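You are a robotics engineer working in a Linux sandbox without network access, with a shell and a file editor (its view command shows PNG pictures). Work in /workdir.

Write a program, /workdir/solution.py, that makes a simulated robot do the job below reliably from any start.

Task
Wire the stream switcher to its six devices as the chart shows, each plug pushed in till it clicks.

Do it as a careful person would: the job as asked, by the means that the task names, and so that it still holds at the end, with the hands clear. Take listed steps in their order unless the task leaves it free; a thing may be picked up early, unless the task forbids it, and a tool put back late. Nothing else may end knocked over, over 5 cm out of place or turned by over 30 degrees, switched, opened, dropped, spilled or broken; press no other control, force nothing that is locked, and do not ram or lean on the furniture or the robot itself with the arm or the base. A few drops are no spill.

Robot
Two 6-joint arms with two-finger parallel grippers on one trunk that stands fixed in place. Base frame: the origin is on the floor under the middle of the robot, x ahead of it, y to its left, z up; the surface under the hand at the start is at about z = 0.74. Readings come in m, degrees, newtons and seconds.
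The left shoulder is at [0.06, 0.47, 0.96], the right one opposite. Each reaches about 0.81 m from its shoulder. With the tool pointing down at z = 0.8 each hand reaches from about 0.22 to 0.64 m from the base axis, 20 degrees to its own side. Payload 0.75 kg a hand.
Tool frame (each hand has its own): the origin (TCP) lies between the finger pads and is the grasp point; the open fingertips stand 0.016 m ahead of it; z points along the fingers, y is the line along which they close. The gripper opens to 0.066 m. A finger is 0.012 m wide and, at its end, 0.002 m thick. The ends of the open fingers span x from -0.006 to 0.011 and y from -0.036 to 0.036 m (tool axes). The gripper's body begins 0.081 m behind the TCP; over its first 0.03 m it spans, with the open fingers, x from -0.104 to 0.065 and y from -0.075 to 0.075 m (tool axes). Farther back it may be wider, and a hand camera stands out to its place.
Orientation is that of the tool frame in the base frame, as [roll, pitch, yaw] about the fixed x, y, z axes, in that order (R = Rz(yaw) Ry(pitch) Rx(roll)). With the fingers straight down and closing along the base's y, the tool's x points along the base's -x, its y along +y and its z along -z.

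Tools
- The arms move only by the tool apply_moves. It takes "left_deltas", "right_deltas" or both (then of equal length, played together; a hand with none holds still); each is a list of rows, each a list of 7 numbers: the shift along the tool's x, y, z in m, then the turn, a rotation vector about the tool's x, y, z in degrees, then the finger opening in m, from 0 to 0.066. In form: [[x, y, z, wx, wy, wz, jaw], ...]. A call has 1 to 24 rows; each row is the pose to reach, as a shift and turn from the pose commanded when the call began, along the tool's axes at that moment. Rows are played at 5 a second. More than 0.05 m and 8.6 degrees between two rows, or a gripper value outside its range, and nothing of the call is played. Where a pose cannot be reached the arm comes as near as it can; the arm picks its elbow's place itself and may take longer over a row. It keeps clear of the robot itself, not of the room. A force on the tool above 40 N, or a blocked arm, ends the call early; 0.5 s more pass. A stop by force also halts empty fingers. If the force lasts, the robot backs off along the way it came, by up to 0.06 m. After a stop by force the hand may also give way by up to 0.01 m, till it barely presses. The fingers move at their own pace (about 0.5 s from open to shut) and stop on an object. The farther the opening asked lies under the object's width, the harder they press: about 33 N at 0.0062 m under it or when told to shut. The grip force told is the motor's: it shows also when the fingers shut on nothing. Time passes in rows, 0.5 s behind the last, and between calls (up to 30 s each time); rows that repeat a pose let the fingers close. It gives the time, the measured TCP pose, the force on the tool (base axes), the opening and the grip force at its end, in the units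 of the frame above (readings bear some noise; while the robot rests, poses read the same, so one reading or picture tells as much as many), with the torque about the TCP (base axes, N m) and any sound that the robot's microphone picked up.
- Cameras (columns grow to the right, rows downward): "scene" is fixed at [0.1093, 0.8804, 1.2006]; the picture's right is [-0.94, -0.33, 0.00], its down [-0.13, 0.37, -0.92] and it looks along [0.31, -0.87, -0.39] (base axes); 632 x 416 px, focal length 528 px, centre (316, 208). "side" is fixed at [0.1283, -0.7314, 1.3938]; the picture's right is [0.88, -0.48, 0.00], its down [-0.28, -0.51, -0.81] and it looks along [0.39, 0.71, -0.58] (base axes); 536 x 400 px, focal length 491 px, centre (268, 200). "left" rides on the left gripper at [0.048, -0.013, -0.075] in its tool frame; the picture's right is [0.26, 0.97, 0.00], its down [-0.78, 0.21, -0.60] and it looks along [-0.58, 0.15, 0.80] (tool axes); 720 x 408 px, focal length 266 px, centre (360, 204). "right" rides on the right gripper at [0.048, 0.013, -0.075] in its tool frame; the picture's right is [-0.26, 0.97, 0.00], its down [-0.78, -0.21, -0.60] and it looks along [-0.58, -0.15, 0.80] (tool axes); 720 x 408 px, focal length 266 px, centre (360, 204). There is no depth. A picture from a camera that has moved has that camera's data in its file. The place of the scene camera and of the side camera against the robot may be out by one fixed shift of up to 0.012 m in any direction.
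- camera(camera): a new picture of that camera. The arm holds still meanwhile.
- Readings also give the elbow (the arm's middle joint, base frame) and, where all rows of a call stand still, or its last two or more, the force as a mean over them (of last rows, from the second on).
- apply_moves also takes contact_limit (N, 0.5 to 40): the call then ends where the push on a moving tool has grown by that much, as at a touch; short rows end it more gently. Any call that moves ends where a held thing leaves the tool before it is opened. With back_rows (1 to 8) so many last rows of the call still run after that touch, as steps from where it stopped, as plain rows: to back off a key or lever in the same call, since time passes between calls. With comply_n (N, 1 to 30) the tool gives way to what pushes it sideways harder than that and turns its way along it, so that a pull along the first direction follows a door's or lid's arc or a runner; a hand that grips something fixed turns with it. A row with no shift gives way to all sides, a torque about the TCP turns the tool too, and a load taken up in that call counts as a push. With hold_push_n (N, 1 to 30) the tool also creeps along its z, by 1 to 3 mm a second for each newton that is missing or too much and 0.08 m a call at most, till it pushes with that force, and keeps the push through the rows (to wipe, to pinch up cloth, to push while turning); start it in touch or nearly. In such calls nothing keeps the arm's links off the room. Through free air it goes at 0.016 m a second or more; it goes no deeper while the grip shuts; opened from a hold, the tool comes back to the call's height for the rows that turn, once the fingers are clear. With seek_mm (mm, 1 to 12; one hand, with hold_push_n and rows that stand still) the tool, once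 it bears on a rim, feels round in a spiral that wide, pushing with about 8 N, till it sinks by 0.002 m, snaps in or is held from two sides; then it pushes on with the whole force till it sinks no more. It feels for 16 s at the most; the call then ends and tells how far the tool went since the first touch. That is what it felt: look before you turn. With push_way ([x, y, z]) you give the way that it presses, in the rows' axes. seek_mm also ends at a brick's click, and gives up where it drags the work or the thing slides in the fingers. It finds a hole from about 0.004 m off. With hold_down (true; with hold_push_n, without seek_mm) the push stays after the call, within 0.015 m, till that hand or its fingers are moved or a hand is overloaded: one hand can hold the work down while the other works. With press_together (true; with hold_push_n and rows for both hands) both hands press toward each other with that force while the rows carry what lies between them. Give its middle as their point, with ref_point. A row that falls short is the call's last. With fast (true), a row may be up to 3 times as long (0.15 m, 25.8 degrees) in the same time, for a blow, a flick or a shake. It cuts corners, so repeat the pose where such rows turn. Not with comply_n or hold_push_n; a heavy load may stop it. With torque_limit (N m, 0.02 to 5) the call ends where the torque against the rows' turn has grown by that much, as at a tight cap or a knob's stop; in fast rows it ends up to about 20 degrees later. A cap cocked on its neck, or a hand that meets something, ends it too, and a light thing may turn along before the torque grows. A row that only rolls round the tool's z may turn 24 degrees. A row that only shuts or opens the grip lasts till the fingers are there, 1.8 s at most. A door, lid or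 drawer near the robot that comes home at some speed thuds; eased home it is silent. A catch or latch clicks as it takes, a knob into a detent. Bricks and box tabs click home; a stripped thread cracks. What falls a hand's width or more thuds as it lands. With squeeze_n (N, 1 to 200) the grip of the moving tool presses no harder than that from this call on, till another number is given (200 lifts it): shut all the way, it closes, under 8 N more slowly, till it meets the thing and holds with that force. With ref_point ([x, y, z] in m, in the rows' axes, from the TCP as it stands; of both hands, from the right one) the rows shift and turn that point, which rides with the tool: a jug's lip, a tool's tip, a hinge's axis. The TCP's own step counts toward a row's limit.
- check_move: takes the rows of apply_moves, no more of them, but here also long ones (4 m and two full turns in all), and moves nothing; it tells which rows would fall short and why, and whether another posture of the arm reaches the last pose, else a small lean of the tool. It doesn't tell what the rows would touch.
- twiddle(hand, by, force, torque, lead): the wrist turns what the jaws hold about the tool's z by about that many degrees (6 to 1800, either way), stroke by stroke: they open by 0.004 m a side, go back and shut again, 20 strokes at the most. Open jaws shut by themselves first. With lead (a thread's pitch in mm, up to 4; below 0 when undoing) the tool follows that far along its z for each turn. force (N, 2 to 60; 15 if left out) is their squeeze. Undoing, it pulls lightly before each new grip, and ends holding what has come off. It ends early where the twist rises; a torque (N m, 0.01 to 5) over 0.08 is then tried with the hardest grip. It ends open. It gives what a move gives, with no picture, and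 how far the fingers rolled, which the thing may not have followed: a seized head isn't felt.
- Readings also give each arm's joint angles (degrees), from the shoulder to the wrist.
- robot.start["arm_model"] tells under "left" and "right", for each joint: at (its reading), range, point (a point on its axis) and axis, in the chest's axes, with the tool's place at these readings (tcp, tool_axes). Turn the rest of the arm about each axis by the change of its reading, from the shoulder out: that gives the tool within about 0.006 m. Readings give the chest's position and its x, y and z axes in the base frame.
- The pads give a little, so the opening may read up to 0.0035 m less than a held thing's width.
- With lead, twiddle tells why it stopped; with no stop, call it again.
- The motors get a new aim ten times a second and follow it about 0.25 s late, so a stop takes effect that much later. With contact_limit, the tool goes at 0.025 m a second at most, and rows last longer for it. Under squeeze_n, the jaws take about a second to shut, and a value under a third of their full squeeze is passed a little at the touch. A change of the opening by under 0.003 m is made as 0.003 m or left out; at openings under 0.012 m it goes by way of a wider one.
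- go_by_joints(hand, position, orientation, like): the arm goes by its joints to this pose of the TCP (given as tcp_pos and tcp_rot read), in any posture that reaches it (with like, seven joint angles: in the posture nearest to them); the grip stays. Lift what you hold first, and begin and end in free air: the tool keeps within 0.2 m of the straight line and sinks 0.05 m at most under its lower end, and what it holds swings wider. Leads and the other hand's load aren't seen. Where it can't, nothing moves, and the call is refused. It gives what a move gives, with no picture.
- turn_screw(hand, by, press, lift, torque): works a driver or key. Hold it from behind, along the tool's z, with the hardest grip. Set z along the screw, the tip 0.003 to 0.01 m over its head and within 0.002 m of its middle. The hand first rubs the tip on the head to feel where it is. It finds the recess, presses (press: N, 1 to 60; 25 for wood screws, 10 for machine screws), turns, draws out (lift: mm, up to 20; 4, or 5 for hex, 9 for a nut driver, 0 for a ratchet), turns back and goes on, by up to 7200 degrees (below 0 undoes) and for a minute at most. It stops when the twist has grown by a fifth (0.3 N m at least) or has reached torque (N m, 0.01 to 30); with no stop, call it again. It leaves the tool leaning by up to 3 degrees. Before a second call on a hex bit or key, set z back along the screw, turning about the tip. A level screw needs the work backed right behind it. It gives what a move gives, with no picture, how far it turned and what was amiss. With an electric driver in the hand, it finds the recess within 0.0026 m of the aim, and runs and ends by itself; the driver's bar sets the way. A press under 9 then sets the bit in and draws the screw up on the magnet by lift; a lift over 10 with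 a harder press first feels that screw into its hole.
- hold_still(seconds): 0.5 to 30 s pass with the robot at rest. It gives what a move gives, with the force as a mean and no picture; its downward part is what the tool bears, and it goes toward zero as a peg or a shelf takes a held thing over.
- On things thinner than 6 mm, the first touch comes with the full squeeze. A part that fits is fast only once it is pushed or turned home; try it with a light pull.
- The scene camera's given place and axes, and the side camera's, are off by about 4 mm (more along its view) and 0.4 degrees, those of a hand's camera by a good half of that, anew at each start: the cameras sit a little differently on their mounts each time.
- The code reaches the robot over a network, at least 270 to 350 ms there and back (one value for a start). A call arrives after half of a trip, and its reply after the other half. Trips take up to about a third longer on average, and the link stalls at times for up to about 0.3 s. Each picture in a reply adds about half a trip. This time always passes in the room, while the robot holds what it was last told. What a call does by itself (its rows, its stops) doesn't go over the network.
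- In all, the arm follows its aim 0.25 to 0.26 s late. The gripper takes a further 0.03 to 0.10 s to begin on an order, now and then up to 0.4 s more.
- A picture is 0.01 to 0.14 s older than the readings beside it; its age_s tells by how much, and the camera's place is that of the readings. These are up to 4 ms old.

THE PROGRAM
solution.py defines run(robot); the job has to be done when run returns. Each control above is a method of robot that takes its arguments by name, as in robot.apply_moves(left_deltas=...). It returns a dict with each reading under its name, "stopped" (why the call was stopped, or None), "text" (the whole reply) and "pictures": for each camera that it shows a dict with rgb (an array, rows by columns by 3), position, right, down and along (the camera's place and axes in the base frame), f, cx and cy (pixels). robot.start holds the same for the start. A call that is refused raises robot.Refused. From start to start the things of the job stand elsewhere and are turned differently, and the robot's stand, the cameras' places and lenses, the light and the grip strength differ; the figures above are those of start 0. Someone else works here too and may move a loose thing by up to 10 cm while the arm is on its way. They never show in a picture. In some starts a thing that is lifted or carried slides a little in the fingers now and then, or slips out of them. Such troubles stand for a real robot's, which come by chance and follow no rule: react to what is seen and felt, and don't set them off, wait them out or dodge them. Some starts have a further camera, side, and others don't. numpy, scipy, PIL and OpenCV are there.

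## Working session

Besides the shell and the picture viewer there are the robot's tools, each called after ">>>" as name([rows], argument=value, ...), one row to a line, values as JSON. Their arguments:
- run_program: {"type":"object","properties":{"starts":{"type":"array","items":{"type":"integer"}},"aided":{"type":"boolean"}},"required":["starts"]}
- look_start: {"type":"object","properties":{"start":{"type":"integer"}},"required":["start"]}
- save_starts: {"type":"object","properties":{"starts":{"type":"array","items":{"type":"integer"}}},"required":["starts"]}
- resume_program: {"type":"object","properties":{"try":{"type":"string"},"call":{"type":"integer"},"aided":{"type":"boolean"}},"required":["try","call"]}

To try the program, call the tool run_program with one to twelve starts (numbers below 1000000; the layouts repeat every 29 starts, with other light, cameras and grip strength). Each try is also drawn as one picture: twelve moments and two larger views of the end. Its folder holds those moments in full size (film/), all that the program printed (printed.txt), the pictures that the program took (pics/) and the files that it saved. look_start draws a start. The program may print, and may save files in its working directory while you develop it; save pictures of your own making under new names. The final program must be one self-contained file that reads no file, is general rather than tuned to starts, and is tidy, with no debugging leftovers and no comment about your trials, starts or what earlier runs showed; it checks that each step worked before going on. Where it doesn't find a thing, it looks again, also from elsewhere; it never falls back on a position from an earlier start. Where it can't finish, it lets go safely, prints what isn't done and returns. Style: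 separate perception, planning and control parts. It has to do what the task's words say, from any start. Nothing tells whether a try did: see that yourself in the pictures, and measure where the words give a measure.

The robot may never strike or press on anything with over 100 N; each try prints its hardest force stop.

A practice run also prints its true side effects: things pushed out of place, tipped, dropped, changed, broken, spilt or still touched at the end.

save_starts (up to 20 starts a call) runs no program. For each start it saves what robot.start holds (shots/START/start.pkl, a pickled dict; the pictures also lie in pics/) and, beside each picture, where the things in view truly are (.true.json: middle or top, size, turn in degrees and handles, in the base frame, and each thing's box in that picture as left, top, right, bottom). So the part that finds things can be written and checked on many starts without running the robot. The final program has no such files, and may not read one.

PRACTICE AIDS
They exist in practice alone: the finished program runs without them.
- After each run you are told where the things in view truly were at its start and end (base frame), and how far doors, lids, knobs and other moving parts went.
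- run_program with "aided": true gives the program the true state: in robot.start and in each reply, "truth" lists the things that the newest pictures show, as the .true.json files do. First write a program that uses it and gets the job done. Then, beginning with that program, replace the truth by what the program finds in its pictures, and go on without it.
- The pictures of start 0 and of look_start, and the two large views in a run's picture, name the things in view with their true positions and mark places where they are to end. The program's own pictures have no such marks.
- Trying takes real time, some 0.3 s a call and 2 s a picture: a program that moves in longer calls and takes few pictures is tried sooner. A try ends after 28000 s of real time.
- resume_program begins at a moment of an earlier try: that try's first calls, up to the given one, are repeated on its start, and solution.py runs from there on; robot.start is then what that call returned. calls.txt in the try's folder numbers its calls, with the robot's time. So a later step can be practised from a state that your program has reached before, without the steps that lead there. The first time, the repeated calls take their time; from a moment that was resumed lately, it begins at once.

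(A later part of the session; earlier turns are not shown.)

```bash
cd /workdir; wc -l src/*.py dev/hooks.py; cat src/p1*.py src/p2*.py
```

```text
  154 src/p1_geometry.py
   85 src/p2_things.py
  186 src/p3_edges.py
  269 src/p4_survey.py
  304 src/p5_plugs.py
  241 src/p6_planning.py
  172 src/p7_arm.py
  272 src/p8_plugging.py
  264 src/p9_job.py
   76 dev/hooks.py
 2023 total
"""Wire the stream switcher to its six devices.

Parts: geometry, what the things look like, perception, planning, control, the job.
Poses are 4 x 4 frames in the base frame; lengths are in metres, angles in radians.
"""
from collections import Counter, namedtuple
from contextlib import suppress
from itertools import combinations, permutations, product

import cv2
import numpy as np
from scipy.spatial.transform import Rotation

HANDS = ("left", "right")
SIDE = {"left": 1, "right": -1}
MM = 0.001
DEG = np.pi / 180


# ---------------------------------------------------------------- geometry

def frame(position=(0, 0, 0), turn=(0, 0, 0)):
    """Frame at a position, turned by a rotation vector."""
    pose = np.eye(4)
    pose[:3, :3] = cv2.Rodrigues(np.array(turn, float))[0]
    pose[:3, 3] = position
    return pose


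def twist(step):
    return frame(step[:3], step[3:6])


def untwist(pose):
    return np.r_[pose[:3, 3], Rotation.from_matrix(pose[:3, :3]).as_rotvec()]


def inverse(pose):
    back = np.eye(4)
    back[:3, :3] = pose[:3, :3].T
    back[:3, 3] = -pose[:3, 3] @ pose[:3, :3]
    return back


def place(pose, points):
    return np.asarray(points) @ pose[:3, :3].T + pose[:3, 3]


def level(position, heading):
    """Upright frame whose x points along a heading."""
    return frame(position, (0, 0, heading))


def heading_of(pose):
    return np.arctan2(pose[1, 0], pose[0, 0])


def leaning(lean):
    """Tool turned so that its fingers point down and lean toward +x, with its camera behind."""
    return frame(turn=(0, np.pi - lean, 0))


def length(vectors):
    return np.linalg.norm(vectors, axis=-1)


def between(start, end, pace):
    """Poses on the straight way from one pose to another, a pace or 7 degrees apart at most."""
    step = untwist(inverse(start) @ end)
    count = int(max(length(step[:3]) / pace, length(step[3:]) / (7 * DEG))) + 1
    return [start @ twist(step * (k + 1) / count) for k in range(count)]


def toward(start, end, distance):
    """The pose that lies a distance along the way from one pose to another."""
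    step = untwist(inverse(start) @ end)
    return start @ twist(step * min(1, distance / (length(step[:3]) + 0.1 * length(step[3:]) + 1e-9)))


def raised(pose, height):
    return frame((0, 0, height)) @ pose


class Chain:
    """Kinematics of one arm, from the model that the robot gives."""

    USUAL = np.radians([0, 20, 70, 0, 60, 0])

    def __init__(self, start, hand):
        model = start["arm_model"][hand]
        chest = np.eye(4)
        chest[:3, :3] = np.transpose(start["chest axes"])
        chest[:3, 3] = start["chest position"]
        self.moving = [j for j, (low, high) in enumerate(model["range"]) if high > low]
        self.rest = np.radians(model["at"])[self.moving]
        self.low, self.high = np.radians(model["range"])[self.moving].T
        axes = np.array(model["axis"])[self.moving] @ chest[:3, :3].T
        self.axes = axes / length(axes)[:, None]
        self.points = place(chest, model["point"])[self.moving]
        turn = Rotation.from_matrix(np.transpose(model["tool_axes"])).as_rotvec()
        self.tool = chest @ frame(model["tcp"], turn)
        self.senses = np.sign(self.jacobian(self.USUAL)[1][5])

    def links(self, joints):
        poses = [np.eye(4)]
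        for axis, point, angle in zip(self.axes, self.points, joints - self.rest):
            hinge = frame(turn=axis * angle)
            hinge[:3, 3] = point - hinge[:3, :3] @ point
            poses.append(poses[-1] @ hinge)
        return np.array(poses[1:])

    def forward(self, joints):
        return self.links(joints)[-1] @ self.tool

    def jacobian(self, joints):
        """The tool's pose, and its shift and turn per turn of each joint."""
        links = self.links(joints)
        pose = links[-1] @ self.tool
        axes = np.einsum("jab,jb->ja", links[:, :3, :3], self.axes)
        points = np.einsum("jab,jb->ja", links[:, :3, :3], self.points) + links[:, :3, 3]
        return pose, np.c_[np.cross(axes, pose[:3, 3] - points), axes].T

    def posture(self, pose):
        """Joint angles of the usual posture, swung and rolled toward a pose."""
        swing = np.arctan2(*(pose[:2, 3] - self.points[0, :2])[::-1])
        roll = np.arctan2(-pose[0, 1], pose[1, 1]) - swing
        return self.USUAL + self.senses * [swing, 0, 0, 0, 0, roll]

    def solve(self, goal, joints, rounds=25):
        """Joint angles near the given ones that reach a pose, and by how much they miss it."""
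        scale = np.array([1, 1, 1, 0.2, 0.2, 0.2])
        for _ in range(rounds):
            pose, jacobian = self.jacobian(joints)
            turn = cv2.Rodrigues(goal[:3, :3] @ pose[:3, :3].T)[0].ravel()
            miss = np.r_[goal[:3, 3] - pose[:3, 3], turn] * scale
            if length(miss) < 2e-5:
                break
            jacobian = jacobian * scale[:, None]
            step = np.linalg.solve(jacobian.T @ jacobian + 1e-5 * np.eye(6), jacobian.T @ miss)
            joints = joints + step * min(1, 0.4 / (abs(step).max() + 1e-12))
        return joints, length(miss)

    def blend(self, angles, pose):
        """The joint angles that agree best with the rounded readings of the joints and of the tool."""
        joints = angles[self.moving]
        at, jacobian = self.jacobian(joints)
        weights = np.repeat([DEG / MM, 1], 3)
        miss = np.r_[pose[:3, 3] - at[:3, 3], cv2.Rodrigues(pose[:3, :3] @ at[:3, :3].T)[0].ravel()] * weights
        jacobian = jacobian * weights[:, None]
        return joints + np.linalg.solve(jacobian.T @ jacobian + np.eye(6), jacobian.T @ miss)

    def slack(self, joints):
        """How far the tightest joint is from its limit."""
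        return np.minimum(joints - self.low, self.high - joints).min()


# ---------------------------------------------------------------- what the things look like
# A box's frame lies in the middle of its socket plate, a plug's frame in the front face of its
# body; x is the way that a plug goes in, z is up. Sizes here are in millimetres.

TABLE = 0.74
SOCKET_HEIGHT = TABLE + 23 * MM
PLATE_HEIGHT = 32.6
ROUTER_FRONT = 33.3
PORT_PITCH = 42

Lead = namedtuple("Lead", "device port socket body tip")
CHART = {
    "yellow": Lead("router", 0, (13.0, 8.9), (34, 16, 13), (13, 11.7, 8)),
    "red": Lead("camera", 1, (15.1, 5.65), (34, 20, 12), (9, 14, 4.5)),
    "purple": Lead("mic", 2, (7.13,), (34, 14, 14), (30, 6.3)),
    "white": Lead("monitor", 3, (15.1, 5.65), (34, 20, 12), (9, 14, 4.5)),
    "blue": Lead("speaker", 4, (4.17,), (34, 12, 12), (14, 3.5)),
    "green": Lead("power", 5, (6.24,), (34, 13, 13), (9.5, 5.5)),
}
BODY, BOOT, CORD = 34, 10, 405
HUES = {"yellow": (46, 0.72), "red": (2, 0.68), "purple": (268, 0.52), "blue": (222, 0.63), "green": (126, 0.51)}
PLATE_WIDTH = {"switcher": 252, "router": 84, "camera": 77.6, "mic": 67.3,
               "monitor": 104.2, "speaker": 72.3, "power": 63.9}
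BOXES = tuple(PLATE_WIDTH)
SOCKETS = [(box, colour) for colour, lead in CHART.items() for box in ("switcher", lead.device)]

# One finger as convex pieces in the tool frame, with y counted outward from its pad.
FINGER = [MM * np.array(piece) for piece in (
    [(8.4, 0.1, 16), (8.1, 1.8, 16.5), (-1.5, 0, 15.6), (-2.5, 2, 17),
     (17.6, 3.5, -40.5), (19.4, 25.4, -39), (-22.8, 5.8, -44), (-28.5, 22, -42)],
    [(27, 5, -45), (28, 23, -46), (28, 27, -51), (25, 28, -56), (19, 28, -59), (0, 6, -50), (0, 28, -50)],
    [(19, 28, -58), (19, 6, -58), (19, 28, -70), (19, 6, -70), (-22, 6, -44), (-22, 28, -70), (-22, 8, -70)])]


def finger_pieces(jaw):
    return [(piece + [0, jaw / 2, 0]) * [1, side, 1] for piece in FINGER for side in (1, -1)]


def section(size, x=0.0, y=0.0):
    """Rim of a rectangle (width, height) or a circle (diameter,) that stands across the x axis."""
    if len(size) == 1:
        angles = np.arange(24) * np.pi / 12
        rim = np.c_[np.cos(angles), np.sin(angles)] * size[0] / 2
    else:
        across = np.linspace(-0.5, 0.5, 2 + int(size[0] / 20))
        rim = np.array(list(product(across, (-0.5, 0.5)))) * size
    return MM * np.c_[np.full(len(rim), x), rim + [y, 0]]


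def rounded_block(size, radius):
    """Points on a block with round edges that reaches back from x = 0."""
    ways = np.array([way for way in product((0, 1), repeat=3) if any(way)], float)
    corner = np.array(size) / 2 - radius + radius * ways / length(ways)[:, None]
    return MM * (np.vstack([corner * signs for signs in product((1, -1), repeat=3)]) - [size[0] / 2, 0, 0])


def socket_offsets(box):
    """Sideways place (mm) of each lead's socket on a box."""
    if box == "switcher":
        return {colour: (2.5 - lead.port) * PORT_PITCH for colour, lead in CHART.items()}
    return {colour: 0.0 for colour, lead in CHART.items() if lead.device == box}


def socket_area(colour):
    size = np.array(CHART[colour].socket) * MM
    return size.prod() if len(size) == 2 else np.pi / 4 * size[0] ** 2


def plug_pieces(colour):
    """Body, boot and tip of a plug."""
    lead = CHART[colour]
    return (rounded_block(lead.body, 2),
            np.vstack([section((8.7,), -BODY), section((6.2,), -BODY - BOOT)]),
            np.vstack([section(lead.tip[1:]), section(lead.tip[1:], lead.tip[0] - 1),
                       section(np.subtract(lead.tip[1:], 1.2), lead.tip[0])]))


def tip_length(colour):
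    return CHART[colour].tip[0] * MM


def body_width(colour):
    return CHART[colour].body[1] * MM
```

```bash
cd /workdir; cat src/p5*.py
```

```text
# ---------------------------------------------------------------- perception: plugs
# A plug's state is its shift and turn about the middle of its body, and the blur (pixels) by
# which it looks thicker than it is. Its pose is in the base frame or, while held, in the tool's.

MIDDLE = frame((-17 * MM, 0, 0))
UNITS = np.array([MM, MM, MM, DEG, DEG, DEG, 1])
GUESSED = UNITS * [8, 8, 2.5, 4, 5, 15, 0.3]
LYING_FLAT = UNITS * [5, 5, 0.6, 1, 1.2, 8, 0.3]
NEW_VIEW = UNITS * [2, 2, 0.8, 1, 1, 3, 0.3]
GRASPED_FLAT = UNITS * [3, 0.6, 0.4, 1.2, 0.8, 1.5, 0.3]
GRASPED = UNITS * [3, 0.6, 1.5, 1.2, 4, 1.5, 0.3]
IN_SOCKET = UNITS * [4, 1, 0.5, 1, 1, 2, 0.3]
STEADY = UNITS * [0.12, 0.15, 0.12, 0.4, 0.4, 0.4, 0.3]
PUSHED_BACK = UNITS * [3, 0.1, 0.05, 0.1, 0.1, 0.1, 0.3]
TIPPED = UNITS * [0.4, 0.15, 0.4, 0.4, 8, 0.4, 0.3]
SLID = UNITS * [4, 0.3, 3, 1, 5, 1, 0.2]

# share: how much of its outline a picture bears out; seen: how much is in view; engaged: its tip is in a socket.
Plug = namedtuple("Plug", "colour pose doubt blur share seen engaged", defaults=(np.zeros((7, 7)), 0, 0, 0, False))


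def middle_of(plug):
    return (plug.pose @ MIDDLE)[:3, 3]


def tip_of(plug):
    return plug.pose @ frame((tip_length(plug.colour), 0, 0))


def shifted(plug, pose):
    """A plug carried over into another frame."""
    return plug._replace(pose=pose @ plug.pose)


def lying(colour, x, y, heading):
    return Plug(colour, level((x, y, TABLE + CHART[colour].body[2] * MM / 2), heading))


def flattened(plug):
    return lying(plug.colour, *plug.pose[:2, 3], heading_of(plug.pose))


def is_sunk(plug):
    """Whether a pose would put a plug into the table."""
    return place(plug.pose, plug_pieces(plug.colour)[0])[:, 2].min() < TABLE - 2.5 * MM


def squared(plug):
    """A plug in the tool's frame, set square between the pads."""
    (x, _, z), axis = middle_of(plug), plug.pose[:3, 0]
    pose = frame((x, 0, z)) @ inverse(leaning(np.arctan2(axis[2], -axis[0]))) @ inverse(MIDDLE)
    return Plug(plug.colour, pose, engaged=plug.engaged)


def plug_edges(sight, tone, hidden, plug, pose, reach):
    body, boot, tip = plug_pieces(plug.colour)
    neck, beyond = sight.outline(boot, pose, 2.5), hidden | sight.cover([body], pose, 2)
    sides = neck[0][:, 0] > boot[:, 0].min() + MM
    edges = [sight.edges(tone, sight.outline(body, pose, 2.5), hidden | sight.cover([boot], pose, 2), reach),
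             sight.edges(tone, [part[sides] for part in neck], beyond, reach)]
    if tip_length(plug.colour) > 0.02 and not plug.engaged:
        point = sight.outline(tip, pose, 1)
        end = point[0][:, 0] > tip_length(plug.colour) - 2 * MM
        edges.append(sight.edges(sight.grey, [part[end] for part in point], beyond, min(reach, 5), 0))
    return join(edges)


def fit_plug(sight, camera, plug, drift, reaches=(8, 5, 3, 2), pitch=0.0):
    """Refine a plug that may have drifted by so much; it is given in the same frame as the camera."""
    tone, hidden = sight.tone(plug.colour), sight.hidden | sight.other_leads(plug.colour)
    seen_from = inverse(camera) @ plug.pose @ MIDDLE
    per_pixel = length(seen_from[:3, 3]) / sight.focal / (np.array(CHART[plug.colour].body) * MM / 2)

    def poses_of(state):
        return [seen_from @ twist(state) @ np.diag([*(1 + state[6] * per_pixel), 1]) @ inverse(MIDDLE)]

    prior = Estimate(np.r_[np.zeros(6), plug.blur], plug.doubt + np.diag(drift ** 2))
    (state, doubt), [(good, expected)] = fit_edges(
        sight, prior, poses_of, lambda poses, reach: [plug_edges(sight, tone, hidden, plug, poses[0], reach)],
        reaches, prior.value + [0, 0, 0, 0, pitch, 0, 0])
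    pose = seen_from @ twist(state) @ inverse(MIDDLE)
    pixels = sight.outline(plug_pieces(plug.colour)[0], pose)[1]
    seen = sight.shows(pixels, hidden).sum() / max(len(pixels), 1)
    return Plug(plug.colour, camera @ pose, doubt, state[6], good / max(expected, 1), seen, plug.engaged)


def preferred(likely, others, margin):
    """The best of the likely fits, unless another one is better by a margin."""
    best = max(likely, key=merit)
    return max([best] + [other for other in others if merit(other) > merit(best) + margin], key=merit)


def fit_resting(sight, camera, plug):
    """A plug seen again from nearer; on the table it most likely lies flat."""
    plug = plug._replace(blur=0)
    fits = [fit_plug(sight, camera, plug, NEW_VIEW), fit_plug(sight, camera, plug, GUESSED, (16, 10, 6, 3, 2))]
    if plug.engaged:
        return preferred(fits[:1], fits[1:], 0.1)
    flat = [fit_plug(sight, camera, flattened(plug), LYING_FLAT, reaches) for reaches in ((7, 4, 3, 2), (14, 9, 5, 3, 2))]
    return preferred(flat, [fit for fit in fits if not is_sunk(fit)], 0.08)


def fit_grasped(sight, mount, tool, plug):
    """A plug just taken, in the tool's frame; it may have lain flat or with one end up."""
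    reaches, seen = (10, 6, 4, 3, 2), squared(shifted(plug, inverse(tool)))
    fits = [fit_plug(sight, mount, seen, GRASPED, reaches, pitch * DEG) for pitch in (0, 6, -6)]
    if middle_of(plug)[2] - middle_of(flattened(plug))[2] > 2 * MM or abs(plug.pose[2, 0]) > 4 * DEG:
        return preferred(fits[:1], fits[1:], 0.05)
    seen = squared(shifted(flattened(plug), inverse(tool)))
    flat = [fit_plug(sight, mount, seen, GRASPED_FLAT, reaches[first:]) for first in (0, 2)]
    return preferred(flat, [fit for fit in fits if not is_sunk(shifted(fit, tool))], 0.12)


def visible_shift(mount, first, second):
    """How far the ends of a held plug have moved across the camera's view; along it, little can be seen."""
    ends = [(0, 0, 0), (-BODY * MM, 0, 0)]
    before, after = (place(plug.pose, ends) - mount[:3, 3] for plug in (first, second))
    return (length(np.cross(after, before)) / length(before)).max()


def fit_held(sight, mount, grasped):
    """The held plug as it was grasped, unless the picture shows that it has slid; also tells whether it has."""
    grasped = grasped._replace(doubt=np.zeros((7, 7)))
    steady = fit_plug(sight, mount, grasped, STEADY * (0.1 if grasped.engaged else 1) ** (UNITS < 1), (4, 3, 2))
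    if steady.share > 0.85:
        return steady, False
    if grasped.engaged:
        trials = [[(PUSHED_BACK, (7, 4, 3, 2), 0)]]
    else:
        trials = [[(TIPPED, (7, 4, 3, 2), pitch) for pitch in (0, 6, -6)],
                  [(SLID, (7, 4, 3, 2), 0), (SLID, (20, 13, 8, 4, 3, 2), 0)]]
    best = steady
    for trial in trials:
        fits = [fit_plug(sight, mount, grasped, drift, reaches, pitch * DEG) for drift, reaches, pitch in trial]
        best = preferred([best], [fit for fit in fits if fit.share > 0.75
                                  and 0.6 * MM < visible_shift(mount, grasped, fit) < 6 * MM], 0.17)
    return best, best is not steady


def lies_over(sight, mount, plug):
    """Whether another lead lies across a held plug."""
    return False


def seat_of(survey, sight, box, colour):
    """The plug in a socket as a picture shows it, or None; and whether the socket is seen to be open."""
    camera, socket = survey.camera(sight), survey.socket(box, colour)
    fits = [fit_plug(sight, camera, Plug(colour, socket @ frame((-gap, 0, 0)), engaged=True), IN_SOCKET, (5, 3, 2))
            for gap in np.arange(0, tip_length(colour), 4 * MM)]
    plug = max(fits, key=merit)
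    pose = inverse(camera) @ socket
    hole = sight.edges(sight.grey, sight.outline(section(CHART[colour].socket, -0.3), pose, 1.5), sight.hidden, 2, -1)
    found = plug.share > 0.7 and plug.seen > 0.5
    return plug if found else None, not found and sight.agreement(hole, pose) > max(0.75 * hole.expected, 5)


class Plan:
    """The table in one picture, as seen from straight above; rows run along x, columns along y."""

    CELL = 1.5 * MM
    CORNER = np.array([0.14, -0.72])
    SHAPE = (320, 960)

    def __init__(self, sight, camera, hidden, fronts, hanging=False):
        """With hanging, the plan rises toward the boxes as the cords of plugged-in leads do."""
        cells = self.CORNER + np.moveaxis(np.indices(self.SHAPE), 0, -1) * self.CELL
        before = fronts(cells[0, :, 1]) - cells[..., 0]
        heights = np.interp(before, (0.05, 0.13), (SOCKET_HEIGHT if hanging else TABLE + 8 * MM, TABLE + 8 * MM))
        points = place(inverse(camera), np.dstack([cells, heights]))
        self.sight, self.pixels = sight, sight.project(points)
        self.seen = sight.shows(self.pixels, hidden) & (points[..., 2] > 0.03) & (length(points) < 0.42) & (before > 0)

    @classmethod
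    def cells(cls, points):
        """Columns and rows of points on the table."""
        return ((points[..., :2] - cls.CORNER) / cls.CELL)[..., ::-1] + 0.5

    def likeness(self, colour):
        likeness = sample(self.sight.likeness(colour), self.pixels) * self.seen
        if colour not in HUES:
            grey = sample(self.sight.grey, self.pixels)
            bare = np.float32(likeness > 0.7)
            filled = np.where(bare, grey, cv2.blur(grey * bare, (31, 31)) / (cv2.blur(bare, (31, 31)) + 1e-6))
            ground = cv2.medianBlur(np.uint8(np.clip(filled, 0, 255)), 41)
            likeness *= np.clip((grey / (ground + 5.0) - 1.08) / 0.17, 0, 1)
        return likeness

    def plug_guesses(self, colour, likeness):
        """Scores and plugs for the thick patches of a colour that have a cord at one end only."""
        size = CHART[colour].body
        thick = cv2.morphologyEx(likeness, cv2.MORPH_OPEN, disc(5))
        along, across = np.meshgrid(np.arange(-size[0] - 24, 14, 1.5), np.arange(-19.5, 20, 1.5))
        body = (along > -size[0]) & (along < 0) & (abs(across) < size[1] / 2)
        cord = (along < -size[0] - 3) & (abs(across) < 3)
        clear = ((abs(across) > size[1] / 2 + 4) & (abs(across) < size[1] / 2 + 9) & (along < 0)
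                 | (along > 5) & (abs(across) < size[1] / 2))
        headings = np.arange(-18, 18) * 10 * DEG
        ways = np.c_[np.cos(headings), np.sin(headings)][:, None]
        sides = ways[..., ::-1] * [-1, 1]
        parts = [(image, MM * (ways * along[part, None] + sides * across[part, None]), weight)
                 for image, part, weight in ((thick, body, 1), (likeness, cord, 0.5), (likeness, clear, -1))]
        patches, guesses = cv2.blur(thick, (7, 7)), []
        while patches.max() > 0.35 and len(guesses) < 6:
            row, column = np.unravel_index(patches.argmax(), self.SHAPE)
            cv2.circle(patches, (int(column), int(row)), 9, 0, -1)
            trials = []
            for ahead, aside in product(range(3, size[0], 3), (-3, 0, 3)):
                fronts = self.CORNER + self.CELL * np.array([row, column]) + MM * (ahead * ways + aside * sides)
                score = sum(weight * sample(image, self.cells(fronts + offsets)).mean(1)
                            for image, offsets, weight in parts)
                trials.append((score.max(), *fronts[score.argmax(), 0], headings[score.argmax()]))
            guesses.append(max(trials))
        return [(score, lying(colour, *spot)) for score, *spot in guesses if score > 0.4]


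class Table:
    """What lies on the table: the loose plugs of each lead and the cords."""

    def __init__(self, survey):
        self.survey = survey
        self.loose = {colour: [] for colour in CHART}
        self.fresh = []
        self.cords = {colour: np.zeros(Plan.SHAPE, np.float32) for colour in CHART}

    def plugs(self):
        return sum(self.loose.values(), [])

    def open_sockets(self, colour):
        """The boxes that still want a plug of this lead, from left to right."""
        boxes = [box for box in ("switcher", CHART[colour].device)
                 if box in self.survey.known and (box, colour) not in self.survey.filled]
        return sorted(boxes, key=lambda box: -self.survey.socket(box, colour)[1, 3])

    def wanted(self, colour):
        """How many plugs of a lead are in no socket."""
        return 2 - sum(lead == colour for _, lead in self.survey.filled)

    def is_fresh(self, plug):
        return any(plug is other for other in self.fresh)

    def forget(self, plug):
        self.loose[plug.colour] = [other for other in self.loose[plug.colour] if other is not plug]

    def update(self, sight):
        """Take in a picture from above."""
        camera, hidden = self.survey.camera(sight), sight.hidden | self.survey.filled_mask(sight)

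        def cover(plugs, parts=slice(None)):
            pieces = [place(plug.pose, piece) for plug in plugs for piece in plug_pieces(plug.colour)[parts]]
            return sight.cover(pieces, inverse(camera), 3)

        flat, hanging = (Plan(sight, camera, hidden, self.survey.fronts, hangs) for hangs in (False, True))
        tips = np.zeros_like(hidden)
        for colour in (*HUES, "white"):
            wanted = self.wanted(colour)
            plan = flat if wanted else hanging
            likeness = plan.likeness(colour)
            found = find_plugs(sight, camera, plan, colour, likeness)[:wanted] if wanted else []
            self.merge(colour, found, plan, wanted)
            tips |= cover(found, slice(2, 3))
            explained = cover(found) | tips * (colour == "white")
            self.cords[colour][plan.seen] = (likeness * (1 - sample(explained, plan.pixels)))[plan.seen]

    def merge(self, colour, found, plan, wanted):
        """Put newly found plugs in the place of those that the picture should have shown."""
        kept = []
        for old in self.loose[colour]:
            twin = next((new for new in found if length(middle_of(new) - middle_of(old)) < 0.015), None)
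            outline = plan.cells(place(old.pose, plug_pieces(colour)[0]))[None]
            if twin is None and sample(np.float32(plan.seen), outline).mean() < 0.9:
                kept.append(old)
            elif twin is not None and self.is_fresh(old) and merit(old) > merit(twin):
                found = [old if new is twin else new for new in found]
        self.fresh += found
        self.loose[colour] = sorted(found + kept, key=lambda plug: -merit(plug) - 0.2 * self.is_fresh(plug))[:wanted]

    def obstacles(self, plug, own_cord=True):
        """Plan of the cords and of all plugs but one; those in sockets stand high and count as wider."""
        obstacles = np.max([cords for colour, cords in self.cords.items() if own_cord or colour != plug.colour], 0)
        pieces = [place(other.pose, piece) for other in self.plugs() if other is not plug
                  for piece in plug_pieces(other.colour)]
        for box, colour in self.survey.filled:
            outline = np.vstack([section((CHART[colour].body[1] + 12, 0), x) for x in (0, -BODY - 4)])
            pieces.append(place(self.survey.socket(box, colour), np.vstack([outline, section((12, 0), -BODY - 3 * BOOT)])))
        for piece in pieces:
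            cv2.fillConvexPoly(obstacles, cv2.convexHull(np.int32(Plan.cells(piece))), 1.5)
        return obstacles


def merit(plug):
    return plug.share * (0.5 + 0.5 * plug.seen)


def find_plugs(sight, camera, plan, colour, likeness):
    """The plugs of one colour that lie on the table in a picture, the surest first."""
    fits = [(score, fit_plug(sight, camera, guess, GUESSED)) for score, guess in plan.plug_guesses(colour, likeness)]
    plugs = []
    for score, plug in sorted(fits, key=lambda fit: -fit[0] - merit(fit[1])):
        if (plug.share > 0.6 and plug.seen > 0.55 and score + merit(plug) > 1.35
                and all(length(middle_of(plug) - middle_of(other)) > 0.012 for other in plugs)):
            plugs.append(plug)
    return plugs
```

```bash
cd /workdir; cat src/p6*.py src/p7*.py
```

```text
# ---------------------------------------------------------------- planning: grips

Grip = namedtuple("Grip", "hand lean back")

PINCH = MM * np.array([3.5, 0, 11])
FINGER_END = MM * np.array([8.4, 0, 16.5])
HAND_BODY = np.array(list(product(np.linspace(-0.104, 0.065, 8), (-0.075, 0, 0.075), (-0.081,))))
FINGER_FRONTS = MM * np.array([(x, side * y, z) for x, y, z in ((-2.5, 15, 17), (-11, 23, -3), (-20, 30, -23))
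                               for side in (1, -1)])
LEANS = np.arange(10, 47, 3) * DEG
BEST_LEAN = 31 * DEG
# Distances from a plug's front at which it can be held, with what each costs. By its boot it can only be dragged.
BACKS = {18 * MM: 0, 24 * MM: 0.7, 12 * MM: 1, 28 * MM: 2}
BY_BOOT = (BODY + BOOT - 1) * MM
GRIPS = [Grip(*grip) for grip in product(HANDS, LEANS, BACKS)]
CARRY_HEIGHT = TABLE + 55 * MM


def tool_at(x, y, z, lean=0.0, heading=0.0):
    return level((x, y, z), heading) @ leaning(lean)


def grip_pose(colour, grip):
    """The tool in the frame of a plug that it holds, with its fingers ending just over the plug's underside."""
    turn = leaning(grip.lean)
    height = -CHART[colour].body[2] * MM / 2 + 1.5 * MM - place(turn, FINGER_END)[2]
    return frame((-grip.back - place(turn, PINCH)[0], 0, height)) @ turn


def hover_pose(pose, distance):
    return pose @ frame((0, 0, -distance))


def reach_margin(survey, hand, pose):
    """How far the joints are from their limits and the wrist from lying straight; below 0 if out of reach."""
    chain = survey.chains[hand]
    joints, miss = survey.joints_for(hand, pose, chain.posture(pose))
    if miss > 0.5 * MM or abs(joints[5]) > 155 * DEG:
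        return -1.0
    return min(chain.slack(joints), joints[4] - 9 * DEG)


def is_clear(survey, pose):
    """Whether the hand stays over the table, the plugged-in leads and the boxes, and its fingers before the boxes."""
    body, fingers = place(pose, HAND_BODY), place(pose, FINGER_FRONTS)
    behind = body[:, 0] - survey.fronts(body[:, 1])
    heights = np.select([behind > 0.025, behind > -0.008, behind > -0.06], [0.13, 0.058, 0.035], 0.015)
    return (body[:, 2] > TABLE + heights).all() and (fingers[:, 0] < survey.fronts(fingers[:, 1]) - 2 * MM).all()


def pose_cost(survey, hand, pose):
    margin = reach_margin(survey, hand, pose) if is_clear(survey, pose) else -1
    return np.inf if margin < 0 else 3 * max(0, 1 - margin / (6 * DEG)) ** 2


def grip_cost(grip):
    return BACKS.get(grip.back, 0) + ((grip.lean - BEST_LEAN) / (14 * DEG)) ** 2


def pick_cost(survey, plug, grip):
    pose = flattened(plug).pose @ grip_pose(plug.colour, grip)
    cost = pose_cost(survey, grip.hand, pose)
    return cost if np.isinf(cost) else max(cost, pose_cost(survey, grip.hand, hover_pose(pose, 0.05)))


def finite(costs):
    return {key: cost for key, cost in costs.items() if np.isfinite(cost)}


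def plugging_costs(survey, box, colour):
    """The grips with which a plug can be pushed home in a box that may yet slide back, with their costs."""
    costs = {}
    for grip in GRIPS:
        home, before, behind = (survey.socket(box, colour) @ frame((x, 0, 0)) @ grip_pose(colour, grip)
                                for x in (0, -0.05, 0.015))
        cost = pose_cost(survey, grip.hand, home)
        if np.isfinite(cost):
            costs[grip] = (cost + grip_cost(grip) + pose_cost(survey, grip.hand, before)
                           + 2 * np.clip(1 - reach_margin(survey, grip.hand, behind) / (3 * DEG), 0, 3))
    return finite(costs)


def taken(obstacles, plug, along, across):
    """What the plan of obstacles holds on a grid in a plug's frame."""
    grid = np.dstack([*np.meshgrid(along, across), np.zeros((len(across), len(along)))])
    return sample(obstacles, Plan.cells(place(flattened(plug).pose, grid)))


def finger_room(obstacles, plug, back):
    """The cost of what lies in the fingers' way, and the best gap to leave beside the plug."""
    half, along = body_width(plug.colour) / 2, np.arange(-12, 7) * MM - back
    options = []
    for gap, cost in ((7 * MM, 0), (4 * MM, 0.3), (2 * MM, 1)):
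        strip = half + np.arange(1.5 * MM, gap + 3.5 * MM, MM)
        options.append((cost + taken(obstacles, plug, along, np.r_[strip, -strip]).sum() / 12, gap))
    return min(options)


def pull_distance(obstacles, plug, back):
    """How far a plug has to be drawn back to come out from under the cords that cross it."""
    along = np.arange(-back, tip_length(plug.colour), MM)
    crossed = taken(obstacles, plug, along, np.arange(-3, 4) * MM).mean(0) > 0.4
    return along[-1] - along[crossed][0] + 5 * MM if crossed.sum() > 2 else 0.0


def view_over(survey, hand, x, y, height=0.17, lean=0.0):
    """A pose in reach from which the hand's camera looks down on a place."""
    x = np.clip(x - 0.05, 0.26, survey.part("switcher")[0] - 0.12 + 0.14 * lean)
    while reach_margin(survey, hand, tool_at(x, y, TABLE + height, lean)) < 3 * DEG and SIDE[hand] * y < 0.3:
        x, y = x - 0.004, y + SIDE[hand] * 0.01
    return tool_at(x, y, TABLE + height, lean)


# ---------------------------------------------------------------- planning: where the leads go

# A plug is taken with a grip, with a gap beside it, drawn back by a pull and brought to a box or a spot.
# With neither, it is only dragged.
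Step = namedtuple("Step", "plug grip gap pull box spot")


def cord_path(survey, colour):
    """Points (x, y) along which a lead will lie once both its plugs are in."""
    sockets = [survey.socket(box, colour) for box in ("switcher", CHART[colour].device)]
    first, second = (place(socket, np.outer(np.linspace(0, -BODY - BOOT, 6), (MM, 0, 0)))[:, :2] for socket in sockets)
    chord, share = second[-1] - first[-1], np.linspace(0, 1, 50)[:, None]
    depth = np.sqrt(3 / 16 * max((CORD * MM) ** 2 - chord @ chord, 0))
    return np.vstack([first, first[-1] + share * chord - 4 * share * (1 - share) * [depth, 0], second])


def is_within(path, plug):
    return path[:, 1].min() < middle_of(plug)[1] < path[:, 1].max()


def is_endangered(path, plug, margin=0.0):
    """Whether a lead that comes to lie along a path would cover a plug or sweep over it."""
    points = place(plug.pose, np.outer(np.linspace(-BODY * MM, tip_length(plug.colour), 6), (1, 0, 0)))[:, :2]
    if length(points[:, None] - path).min() < body_width(plug.colour) / 2 + 0.014 + margin:
        return True
    bow = path[6:-6][np.argsort(path[6:-6, 1])]
    return is_within(path, plug) and points[0, 0] < np.interp(points[0, 1], bow[:, 1], bow[:, 0])


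def lead_order(table, colours):
    """The order of some leads in which the fewest loose plugs get under cords, least of all taut ones."""
    harm = {}
    for first, later in permutations(colours, 2):
        path = cord_path(table.survey, first)
        tautness = np.ptp(path[:, 1]) / (CORD * MM)
        harm[first, later] = sum(is_endangered(path, plug) + is_within(path, plug) * (0.2 + 4 * tautness ** 4)
                                 for plug in table.loose[later]) + 10 * (table.wanted(later) < table.wanted(first))
    return min(permutations(colours), key=lambda order: sum(harm[pair] for pair in combinations(order, 2)))


def moves_of(table, colour):
    """A lead's loose plugs with their boxes, in the best order: short ways first, and none past the other plug."""
    plugs = sorted(table.loose[colour], key=lambda plug: -middle_of(plug)[1])

    def cost(move):
        start, end = middle_of(move[0])[1], table.survey.socket(move[1], colour)[1, 3]
        return abs(end - start) + any((middle_of(plug)[1] - start) * (end - middle_of(plug)[1]) > 0 for plug in plugs)

    boxes = table.open_sockets(colour)
    return sorted((zip if len(plugs) == len(boxes) else product)(plugs, boxes), key=cost)


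class Handling:
    """Works out how one loose plug can be taken, and where it can be laid down."""

    def __init__(self, table, plug, failed=()):
        """Grips like those that failed before are avoided."""
        self.table, self.survey, self.plug, self.failed = table, table.survey, plug, failed
        self.obstacles = table.obstacles(plug)
        self.rooms = {back: finger_room(self.obstacles, plug, back) for back in (*BACKS, BY_BOOT)}
        self.picks = self.costs(GRIPS)

    def costs(self, grips):
        return finite({grip: pick_cost(self.survey, self.plug, grip) + self.rooms[grip.back][0]
                       + sum(0.9 for old in self.failed if old.back == grip.back and abs(old.lean - grip.lean) < 4 * DEG)
                       for grip in grips})

    def step(self, grip, box=None, spot=None):
        return Step(self.plug, grip, self.rooms[grip.back][1], pull_distance(self.obstacles, self.plug, grip.back), box, spot)

    def drag(self):
        """Drawing the plug back by its boot, if that is much easier than taking it by its body."""
        drags = self.costs(Grip(hand, lean, BY_BOOT) for hand, lean in product(HANDS, LEANS))
        grip = min(drags, key=lambda grip: drags[grip] + grip_cost(grip) / 4, default=None)
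        if grip is None or drags[grip] + 5 > min(self.picks.values(), default=np.inf):
            return None
        return self.step(grip)._replace(pull=0.05)

    def to_socket(self, box):
        """The next step toward a socket: straight there, or to a spot where a better grip can take over."""
        pushes = plugging_costs(self.survey, box, self.plug.colour)
        drag = self.drag()
        if drag or not self.picks or not pushes:
            return drag
        direct = {grip: self.picks[grip] + pushes[grip] for grip in self.picks if grip in pushes}
        grip = min(direct, key=direct.get, default=None)
        if grip is None or direct[grip] > min(self.picks.values()) + min(pushes.values()) + 4:
            ends = middle_of(self.plug)[1], self.survey.socket(box, self.plug.colour)[1, 3]
            spots = free_spots(self.table, self.plug, min(ends) - 0.05, max(ends) + 0.05, (0.05, 0.07, 0.09, 0.11, 0.13))
            relay = self.to_spot(spots, sorted(pushes, key=pushes.get)[:2])
            if relay:
                return relay
        return grip and self.step(grip, box)

    def aside(self, paths):
        """The step to a spot near by that is safe from the first of some paths, and if possible from all."""
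        y = middle_of(self.plug)[1]
        others = np.array([middle_of(other)[1] for other in self.table.plugs() if other is not self.plug])
        spots = [(cost + sum(is_endangered(path, spot) for path in paths)
                  + 1.5 * ((others - y) * (spot.pose[1, 3] - others) > 0).sum(), spot)
                 for cost, spot in free_spots(self.table, self.plug, y - 0.084, y + 0.085, (0.015, 0.03, 0.045, 0.06))
                 if not is_endangered(paths[0], spot, 5 * MM)]
        return self.to_spot([spot for spot in spots if spot[0] < 4],
                            [Grip(hand, lean * DEG, 18 * MM) for hand, lean in product(HANDS, (31, 40))])

    def to_spot(self, spots, takers):
        """The step to the cheapest of some spots at which one of some grips can take the plug on."""
        firsts = sorted(self.picks, key=lambda grip: self.picks[grip] + grip_cost(grip) / 2)
        firsts = [grip for k, grip in enumerate(firsts) if all(grip[:2] != other[:2] for other in firsts[:k])]
        for _, spot in sorted(spots, key=lambda entry: entry[0]):
            if any(pick_cost(self.survey, shifted(spot, frame((0, -0.015 * SIDE[grip.hand], 0))), grip) < 1 for grip in takers):
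                for grip in firsts:
                    if pick_cost(self.survey, spot, grip) < 2:
                        return self.step(grip, spot=spot)
        return None


def free_spots(table, plug, low, high, distances):
    """Spots between two sideways places, with the tip some distances before the boxes, each with its cost."""
    obstacles, spots = table.obstacles(plug, own_cord=False), []
    along = np.arange(-(BODY + BOOT) * MM, tip_length(plug.colour), 2 * MM)
    for y, distance in product(np.arange(low, high, 0.012), distances):
        spot = lying(plug.colour, table.survey.fronts(y + np.array([-0.03, 0, 0.03])).min() - tip_length(plug.colour) - distance, y, 0)
        load = taken(obstacles, spot, along, np.arange(-24, 25, 2) * MM).mean()
        spots.append((30 * load + 5 * abs(y - middle_of(plug)[1]) + 8 * abs(distance - np.median(distances)), spot))
    return spots


# ---------------------------------------------------------------- control: one arm

OPEN = 0.066


class Setback(Exception):
    """A step did not work out; the job goes on from a new look."""


class Stopped(Setback):
    """The robot ended a move early."""


class Arm:
    """Moves one hand to true poses, making up for its readings' errors and its joints' friction."""

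    # A joint sags by so much per metre of lever, and sticks till its aim leads it by so much more.
    SAG = np.array([0, 2.15, 2.15, 3, 3.3, 0]) * DEG
    FRICTION = np.array([0.26, 0.69, 0.5, 0.28, 0.18, 0.42]) * DEG
    STIFFNESS = np.array([72, 140, 220, 70, 45, 10])

    def __init__(self, rig, hand):
        self.rig, self.hand, self.survey = rig, hand, rig.survey
        self.chain = rig.survey.chains[hand]
        self.aim, self.jaw = self.read_pose, self.opening
        self.held = self.grasped = None

    @property
    def joints(self):
        return self.chain.blend(np.radians(self.rig.reply[self.hand + "_joint angles"]), self.read_pose)

    @property
    def read_pose(self):
        return read_pose(self.rig.reply, self.hand)

    @property
    def opening(self):
        return self.rig.reply[self.hand + "_gripper_width"]

    @property
    def force(self):
        return np.array(self.rig.reply[self.hand + "_contact_force"])

    @property
    def pose(self):
        return self.survey.tool(self.hand, self.joints, self.read_pose)

    def joints_for(self, goal, near=None):
        return self.survey.joints_for(self.hand, goal, self.joints if near is None else near)[0]

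    def sag(self, joints):
        return self.SAG * self.chain.jacobian(joints)[1][2]

    def relax(self):
        """Note that a stop has made the motors hold the arm where it is."""
        self.aim = self.chain.forward(self.joints + self.sag(self.joints))

    def play(self, aims):
        """Send poses to the motors, 24 at a time."""
        for first in range(0, len(aims), 24):
            steps = [untwist(inverse(self.aim) @ aim) for aim in aims[first:first + 24]]
            rows = [[*step[:3], *np.degrees(step[3:]), self.jaw] for step in steps]
            reply = self.rig.call("apply_moves", **{self.hand + "_deltas": np.array(rows).tolist()})
            self.aim = aims[first:first + 24][-1]
            if reply["stopped"]:
                self.relax()
                raise Stopped(reply["stopped"])

    def led(self, target, way, lead):
        """The aim that brings the joints to a target when they come to it by a given way."""
        lead = np.where(way > 0.04 * DEG, np.maximum(lead, self.FRICTION), lead)
        lead = np.where(way < -0.04 * DEG, np.minimum(lead, -self.FRICTION), lead)
        return self.chain.forward(target + self.sag(target) + lead)

    def pressing(self, goal, way, force=np.zeros(3), point=np.zeros(3)):
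        """The aim at which the tool, come to a goal along a way, presses with a force at a point of its own."""
        target = self.joints_for(goal)
        turns = target - self.joints_for(frame(-0.01 * way) @ goal, target)
        jacobian = self.chain.jacobian(target)[1]
        torques = jacobian.T @ np.r_[force, np.cross(goal[:3, :3] @ point, force)]
        lead = self.FRICTION * np.tanh(turns / (0.15 * DEG)) + torques / self.STIFFNESS
        return self.chain.forward(target + self.sag(target) + lead)

    def move(self, *goals, pace=0.03, jaw=None):
        """Go along straight lines through true poses."""
        self.jaw = self.jaw if jaw is None else jaw
        aims = [self.aim]
        for start, goal in zip([self.pose, *goals], goals):
            joints = self.joints_for(goal, self.chain.posture(goal))
            way = joints - self.joints_for(toward(goal, start, 0.01), joints)
            aims += between(aims[-1], self.led(joints, way, np.zeros(6)), pace)
        self.play(aims[1:])

    def settle(self, goal, along, tolerances, rounds=4):
        """Nudge the hand till its pinch is at its place for a goal, within tolerances along a frame's axes."""
        for done in range(rounds + 1):
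            miss = (place(self.pose, PINCH) - place(goal, PINCH)) @ along[:3, :3]
            if (abs(miss) < tolerances).all() or done == rounds:
                return abs(miss / tolerances).max()
            joints, target = self.joints, self.joints_for(goal)
            lead = self.chain.solve(self.aim, joints)[0] - joints - self.sag(target)
            lead = np.clip(lead, -2.5 * self.FRICTION, 2.5 * self.FRICTION)
            self.play(between(self.aim, self.led(target, target - joints, lead), 0.012))

    def grip(self, jaw):
        self.jaw = jaw
        self.play([self.aim])

    def anchor(self, goal):
        """Go to a true pose in free air by an absolute order, after which the aim is known for sure."""
        target = self.joints_for(goal, self.chain.posture(goal))
        aim, like = self.chain.forward(target), np.zeros(7)
        like[self.chain.moving] = np.degrees(target)
        angles = Rotation.from_matrix(aim[:3, :3]).as_euler("xyz", degrees=True)
        try:
            reply = self.rig.call("go_by_joints", hand=self.hand, position=aim[:3, 3].tolist(),
                                  orientation=angles.tolist(), like=like.tolist())
        except self.rig.robot.Refused:
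            self.move(goal)
            return
        self.aim = aim
        if reply["stopped"]:
            self.relax()

    def look(self, box=None, moves=((0, 0, 0),)):
        """Take a picture and learn from it about all boxes, or about one that may have made one of some moves."""
        picture = self.rig.call("camera", camera=self.hand)["pictures"][self.hand]
        sight, survey = Sight(self.hand, picture, self.joints, self.opening), self.survey
        survey.begin(sight)
        fingers = sight.hidden
        if self.held:
            self.held, slid = fit_held(sight, survey.mount(self.hand), self.grasped)
            self.grasped = self.held if slid else self.grasped
            pose = inverse(survey.mount(self.hand)) @ self.held.pose
            sight.hidden = fingers | sight.cover(plug_pieces(self.held.colour), pose, 4)
        sight.hidden = sight.hidden | sight.other_leads(None) | survey.filled_mask(sight)
        if box:
            travel = np.abs(moves).max()
            share = survey.follow(sight, box, moves, (0.8 * MM + travel / 6, 0.5 * MM + travel / 6, 0.4 * DEG + 5 * travel))
            sight.fits = {box: share if share > 0.85 else survey.refind(sight, box, max(0.88, share + 0.1)) or share}
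        else:
            sight.fits = survey.update(sight) if self.hand in survey.locked else {}
        sight.hidden = fingers
        return sight


class Rig:
    """The robot, its newest readings, what it has heard and what is known of the room."""

    def __init__(self, robot):
        self.robot, self.reply = robot, robot.start
        start = robot.start
        mounts = {hand: inverse(read_pose(start, hand)) @ Sight(hand, start["pictures"][hand], None, 0).read_pose
                  for hand in HANDS}
        self.survey = Survey({hand: Chain(start, hand) for hand in HANDS}, mounts)
        self.arms = {hand: Arm(self, hand) for hand in HANDS}
        self.heard = Counter()

    def call(self, control, **arguments):
        reply = getattr(self.robot, control)(**arguments)
        if "left_tcp_pos" in reply:
            self.reply = reply
        sounds = str(reply.get("heard"))
        self.heard.update(click="snap" in sounds or "click" in sounds, pop="pop" in sounds)
        return reply


def read_pose(reply, hand):
    turn = Rotation.from_euler("xyz", reply[hand + "_tcp_rot"], degrees=True)
    return frame(reply[hand + "_tcp_pos"], turn.as_rotvec())
```

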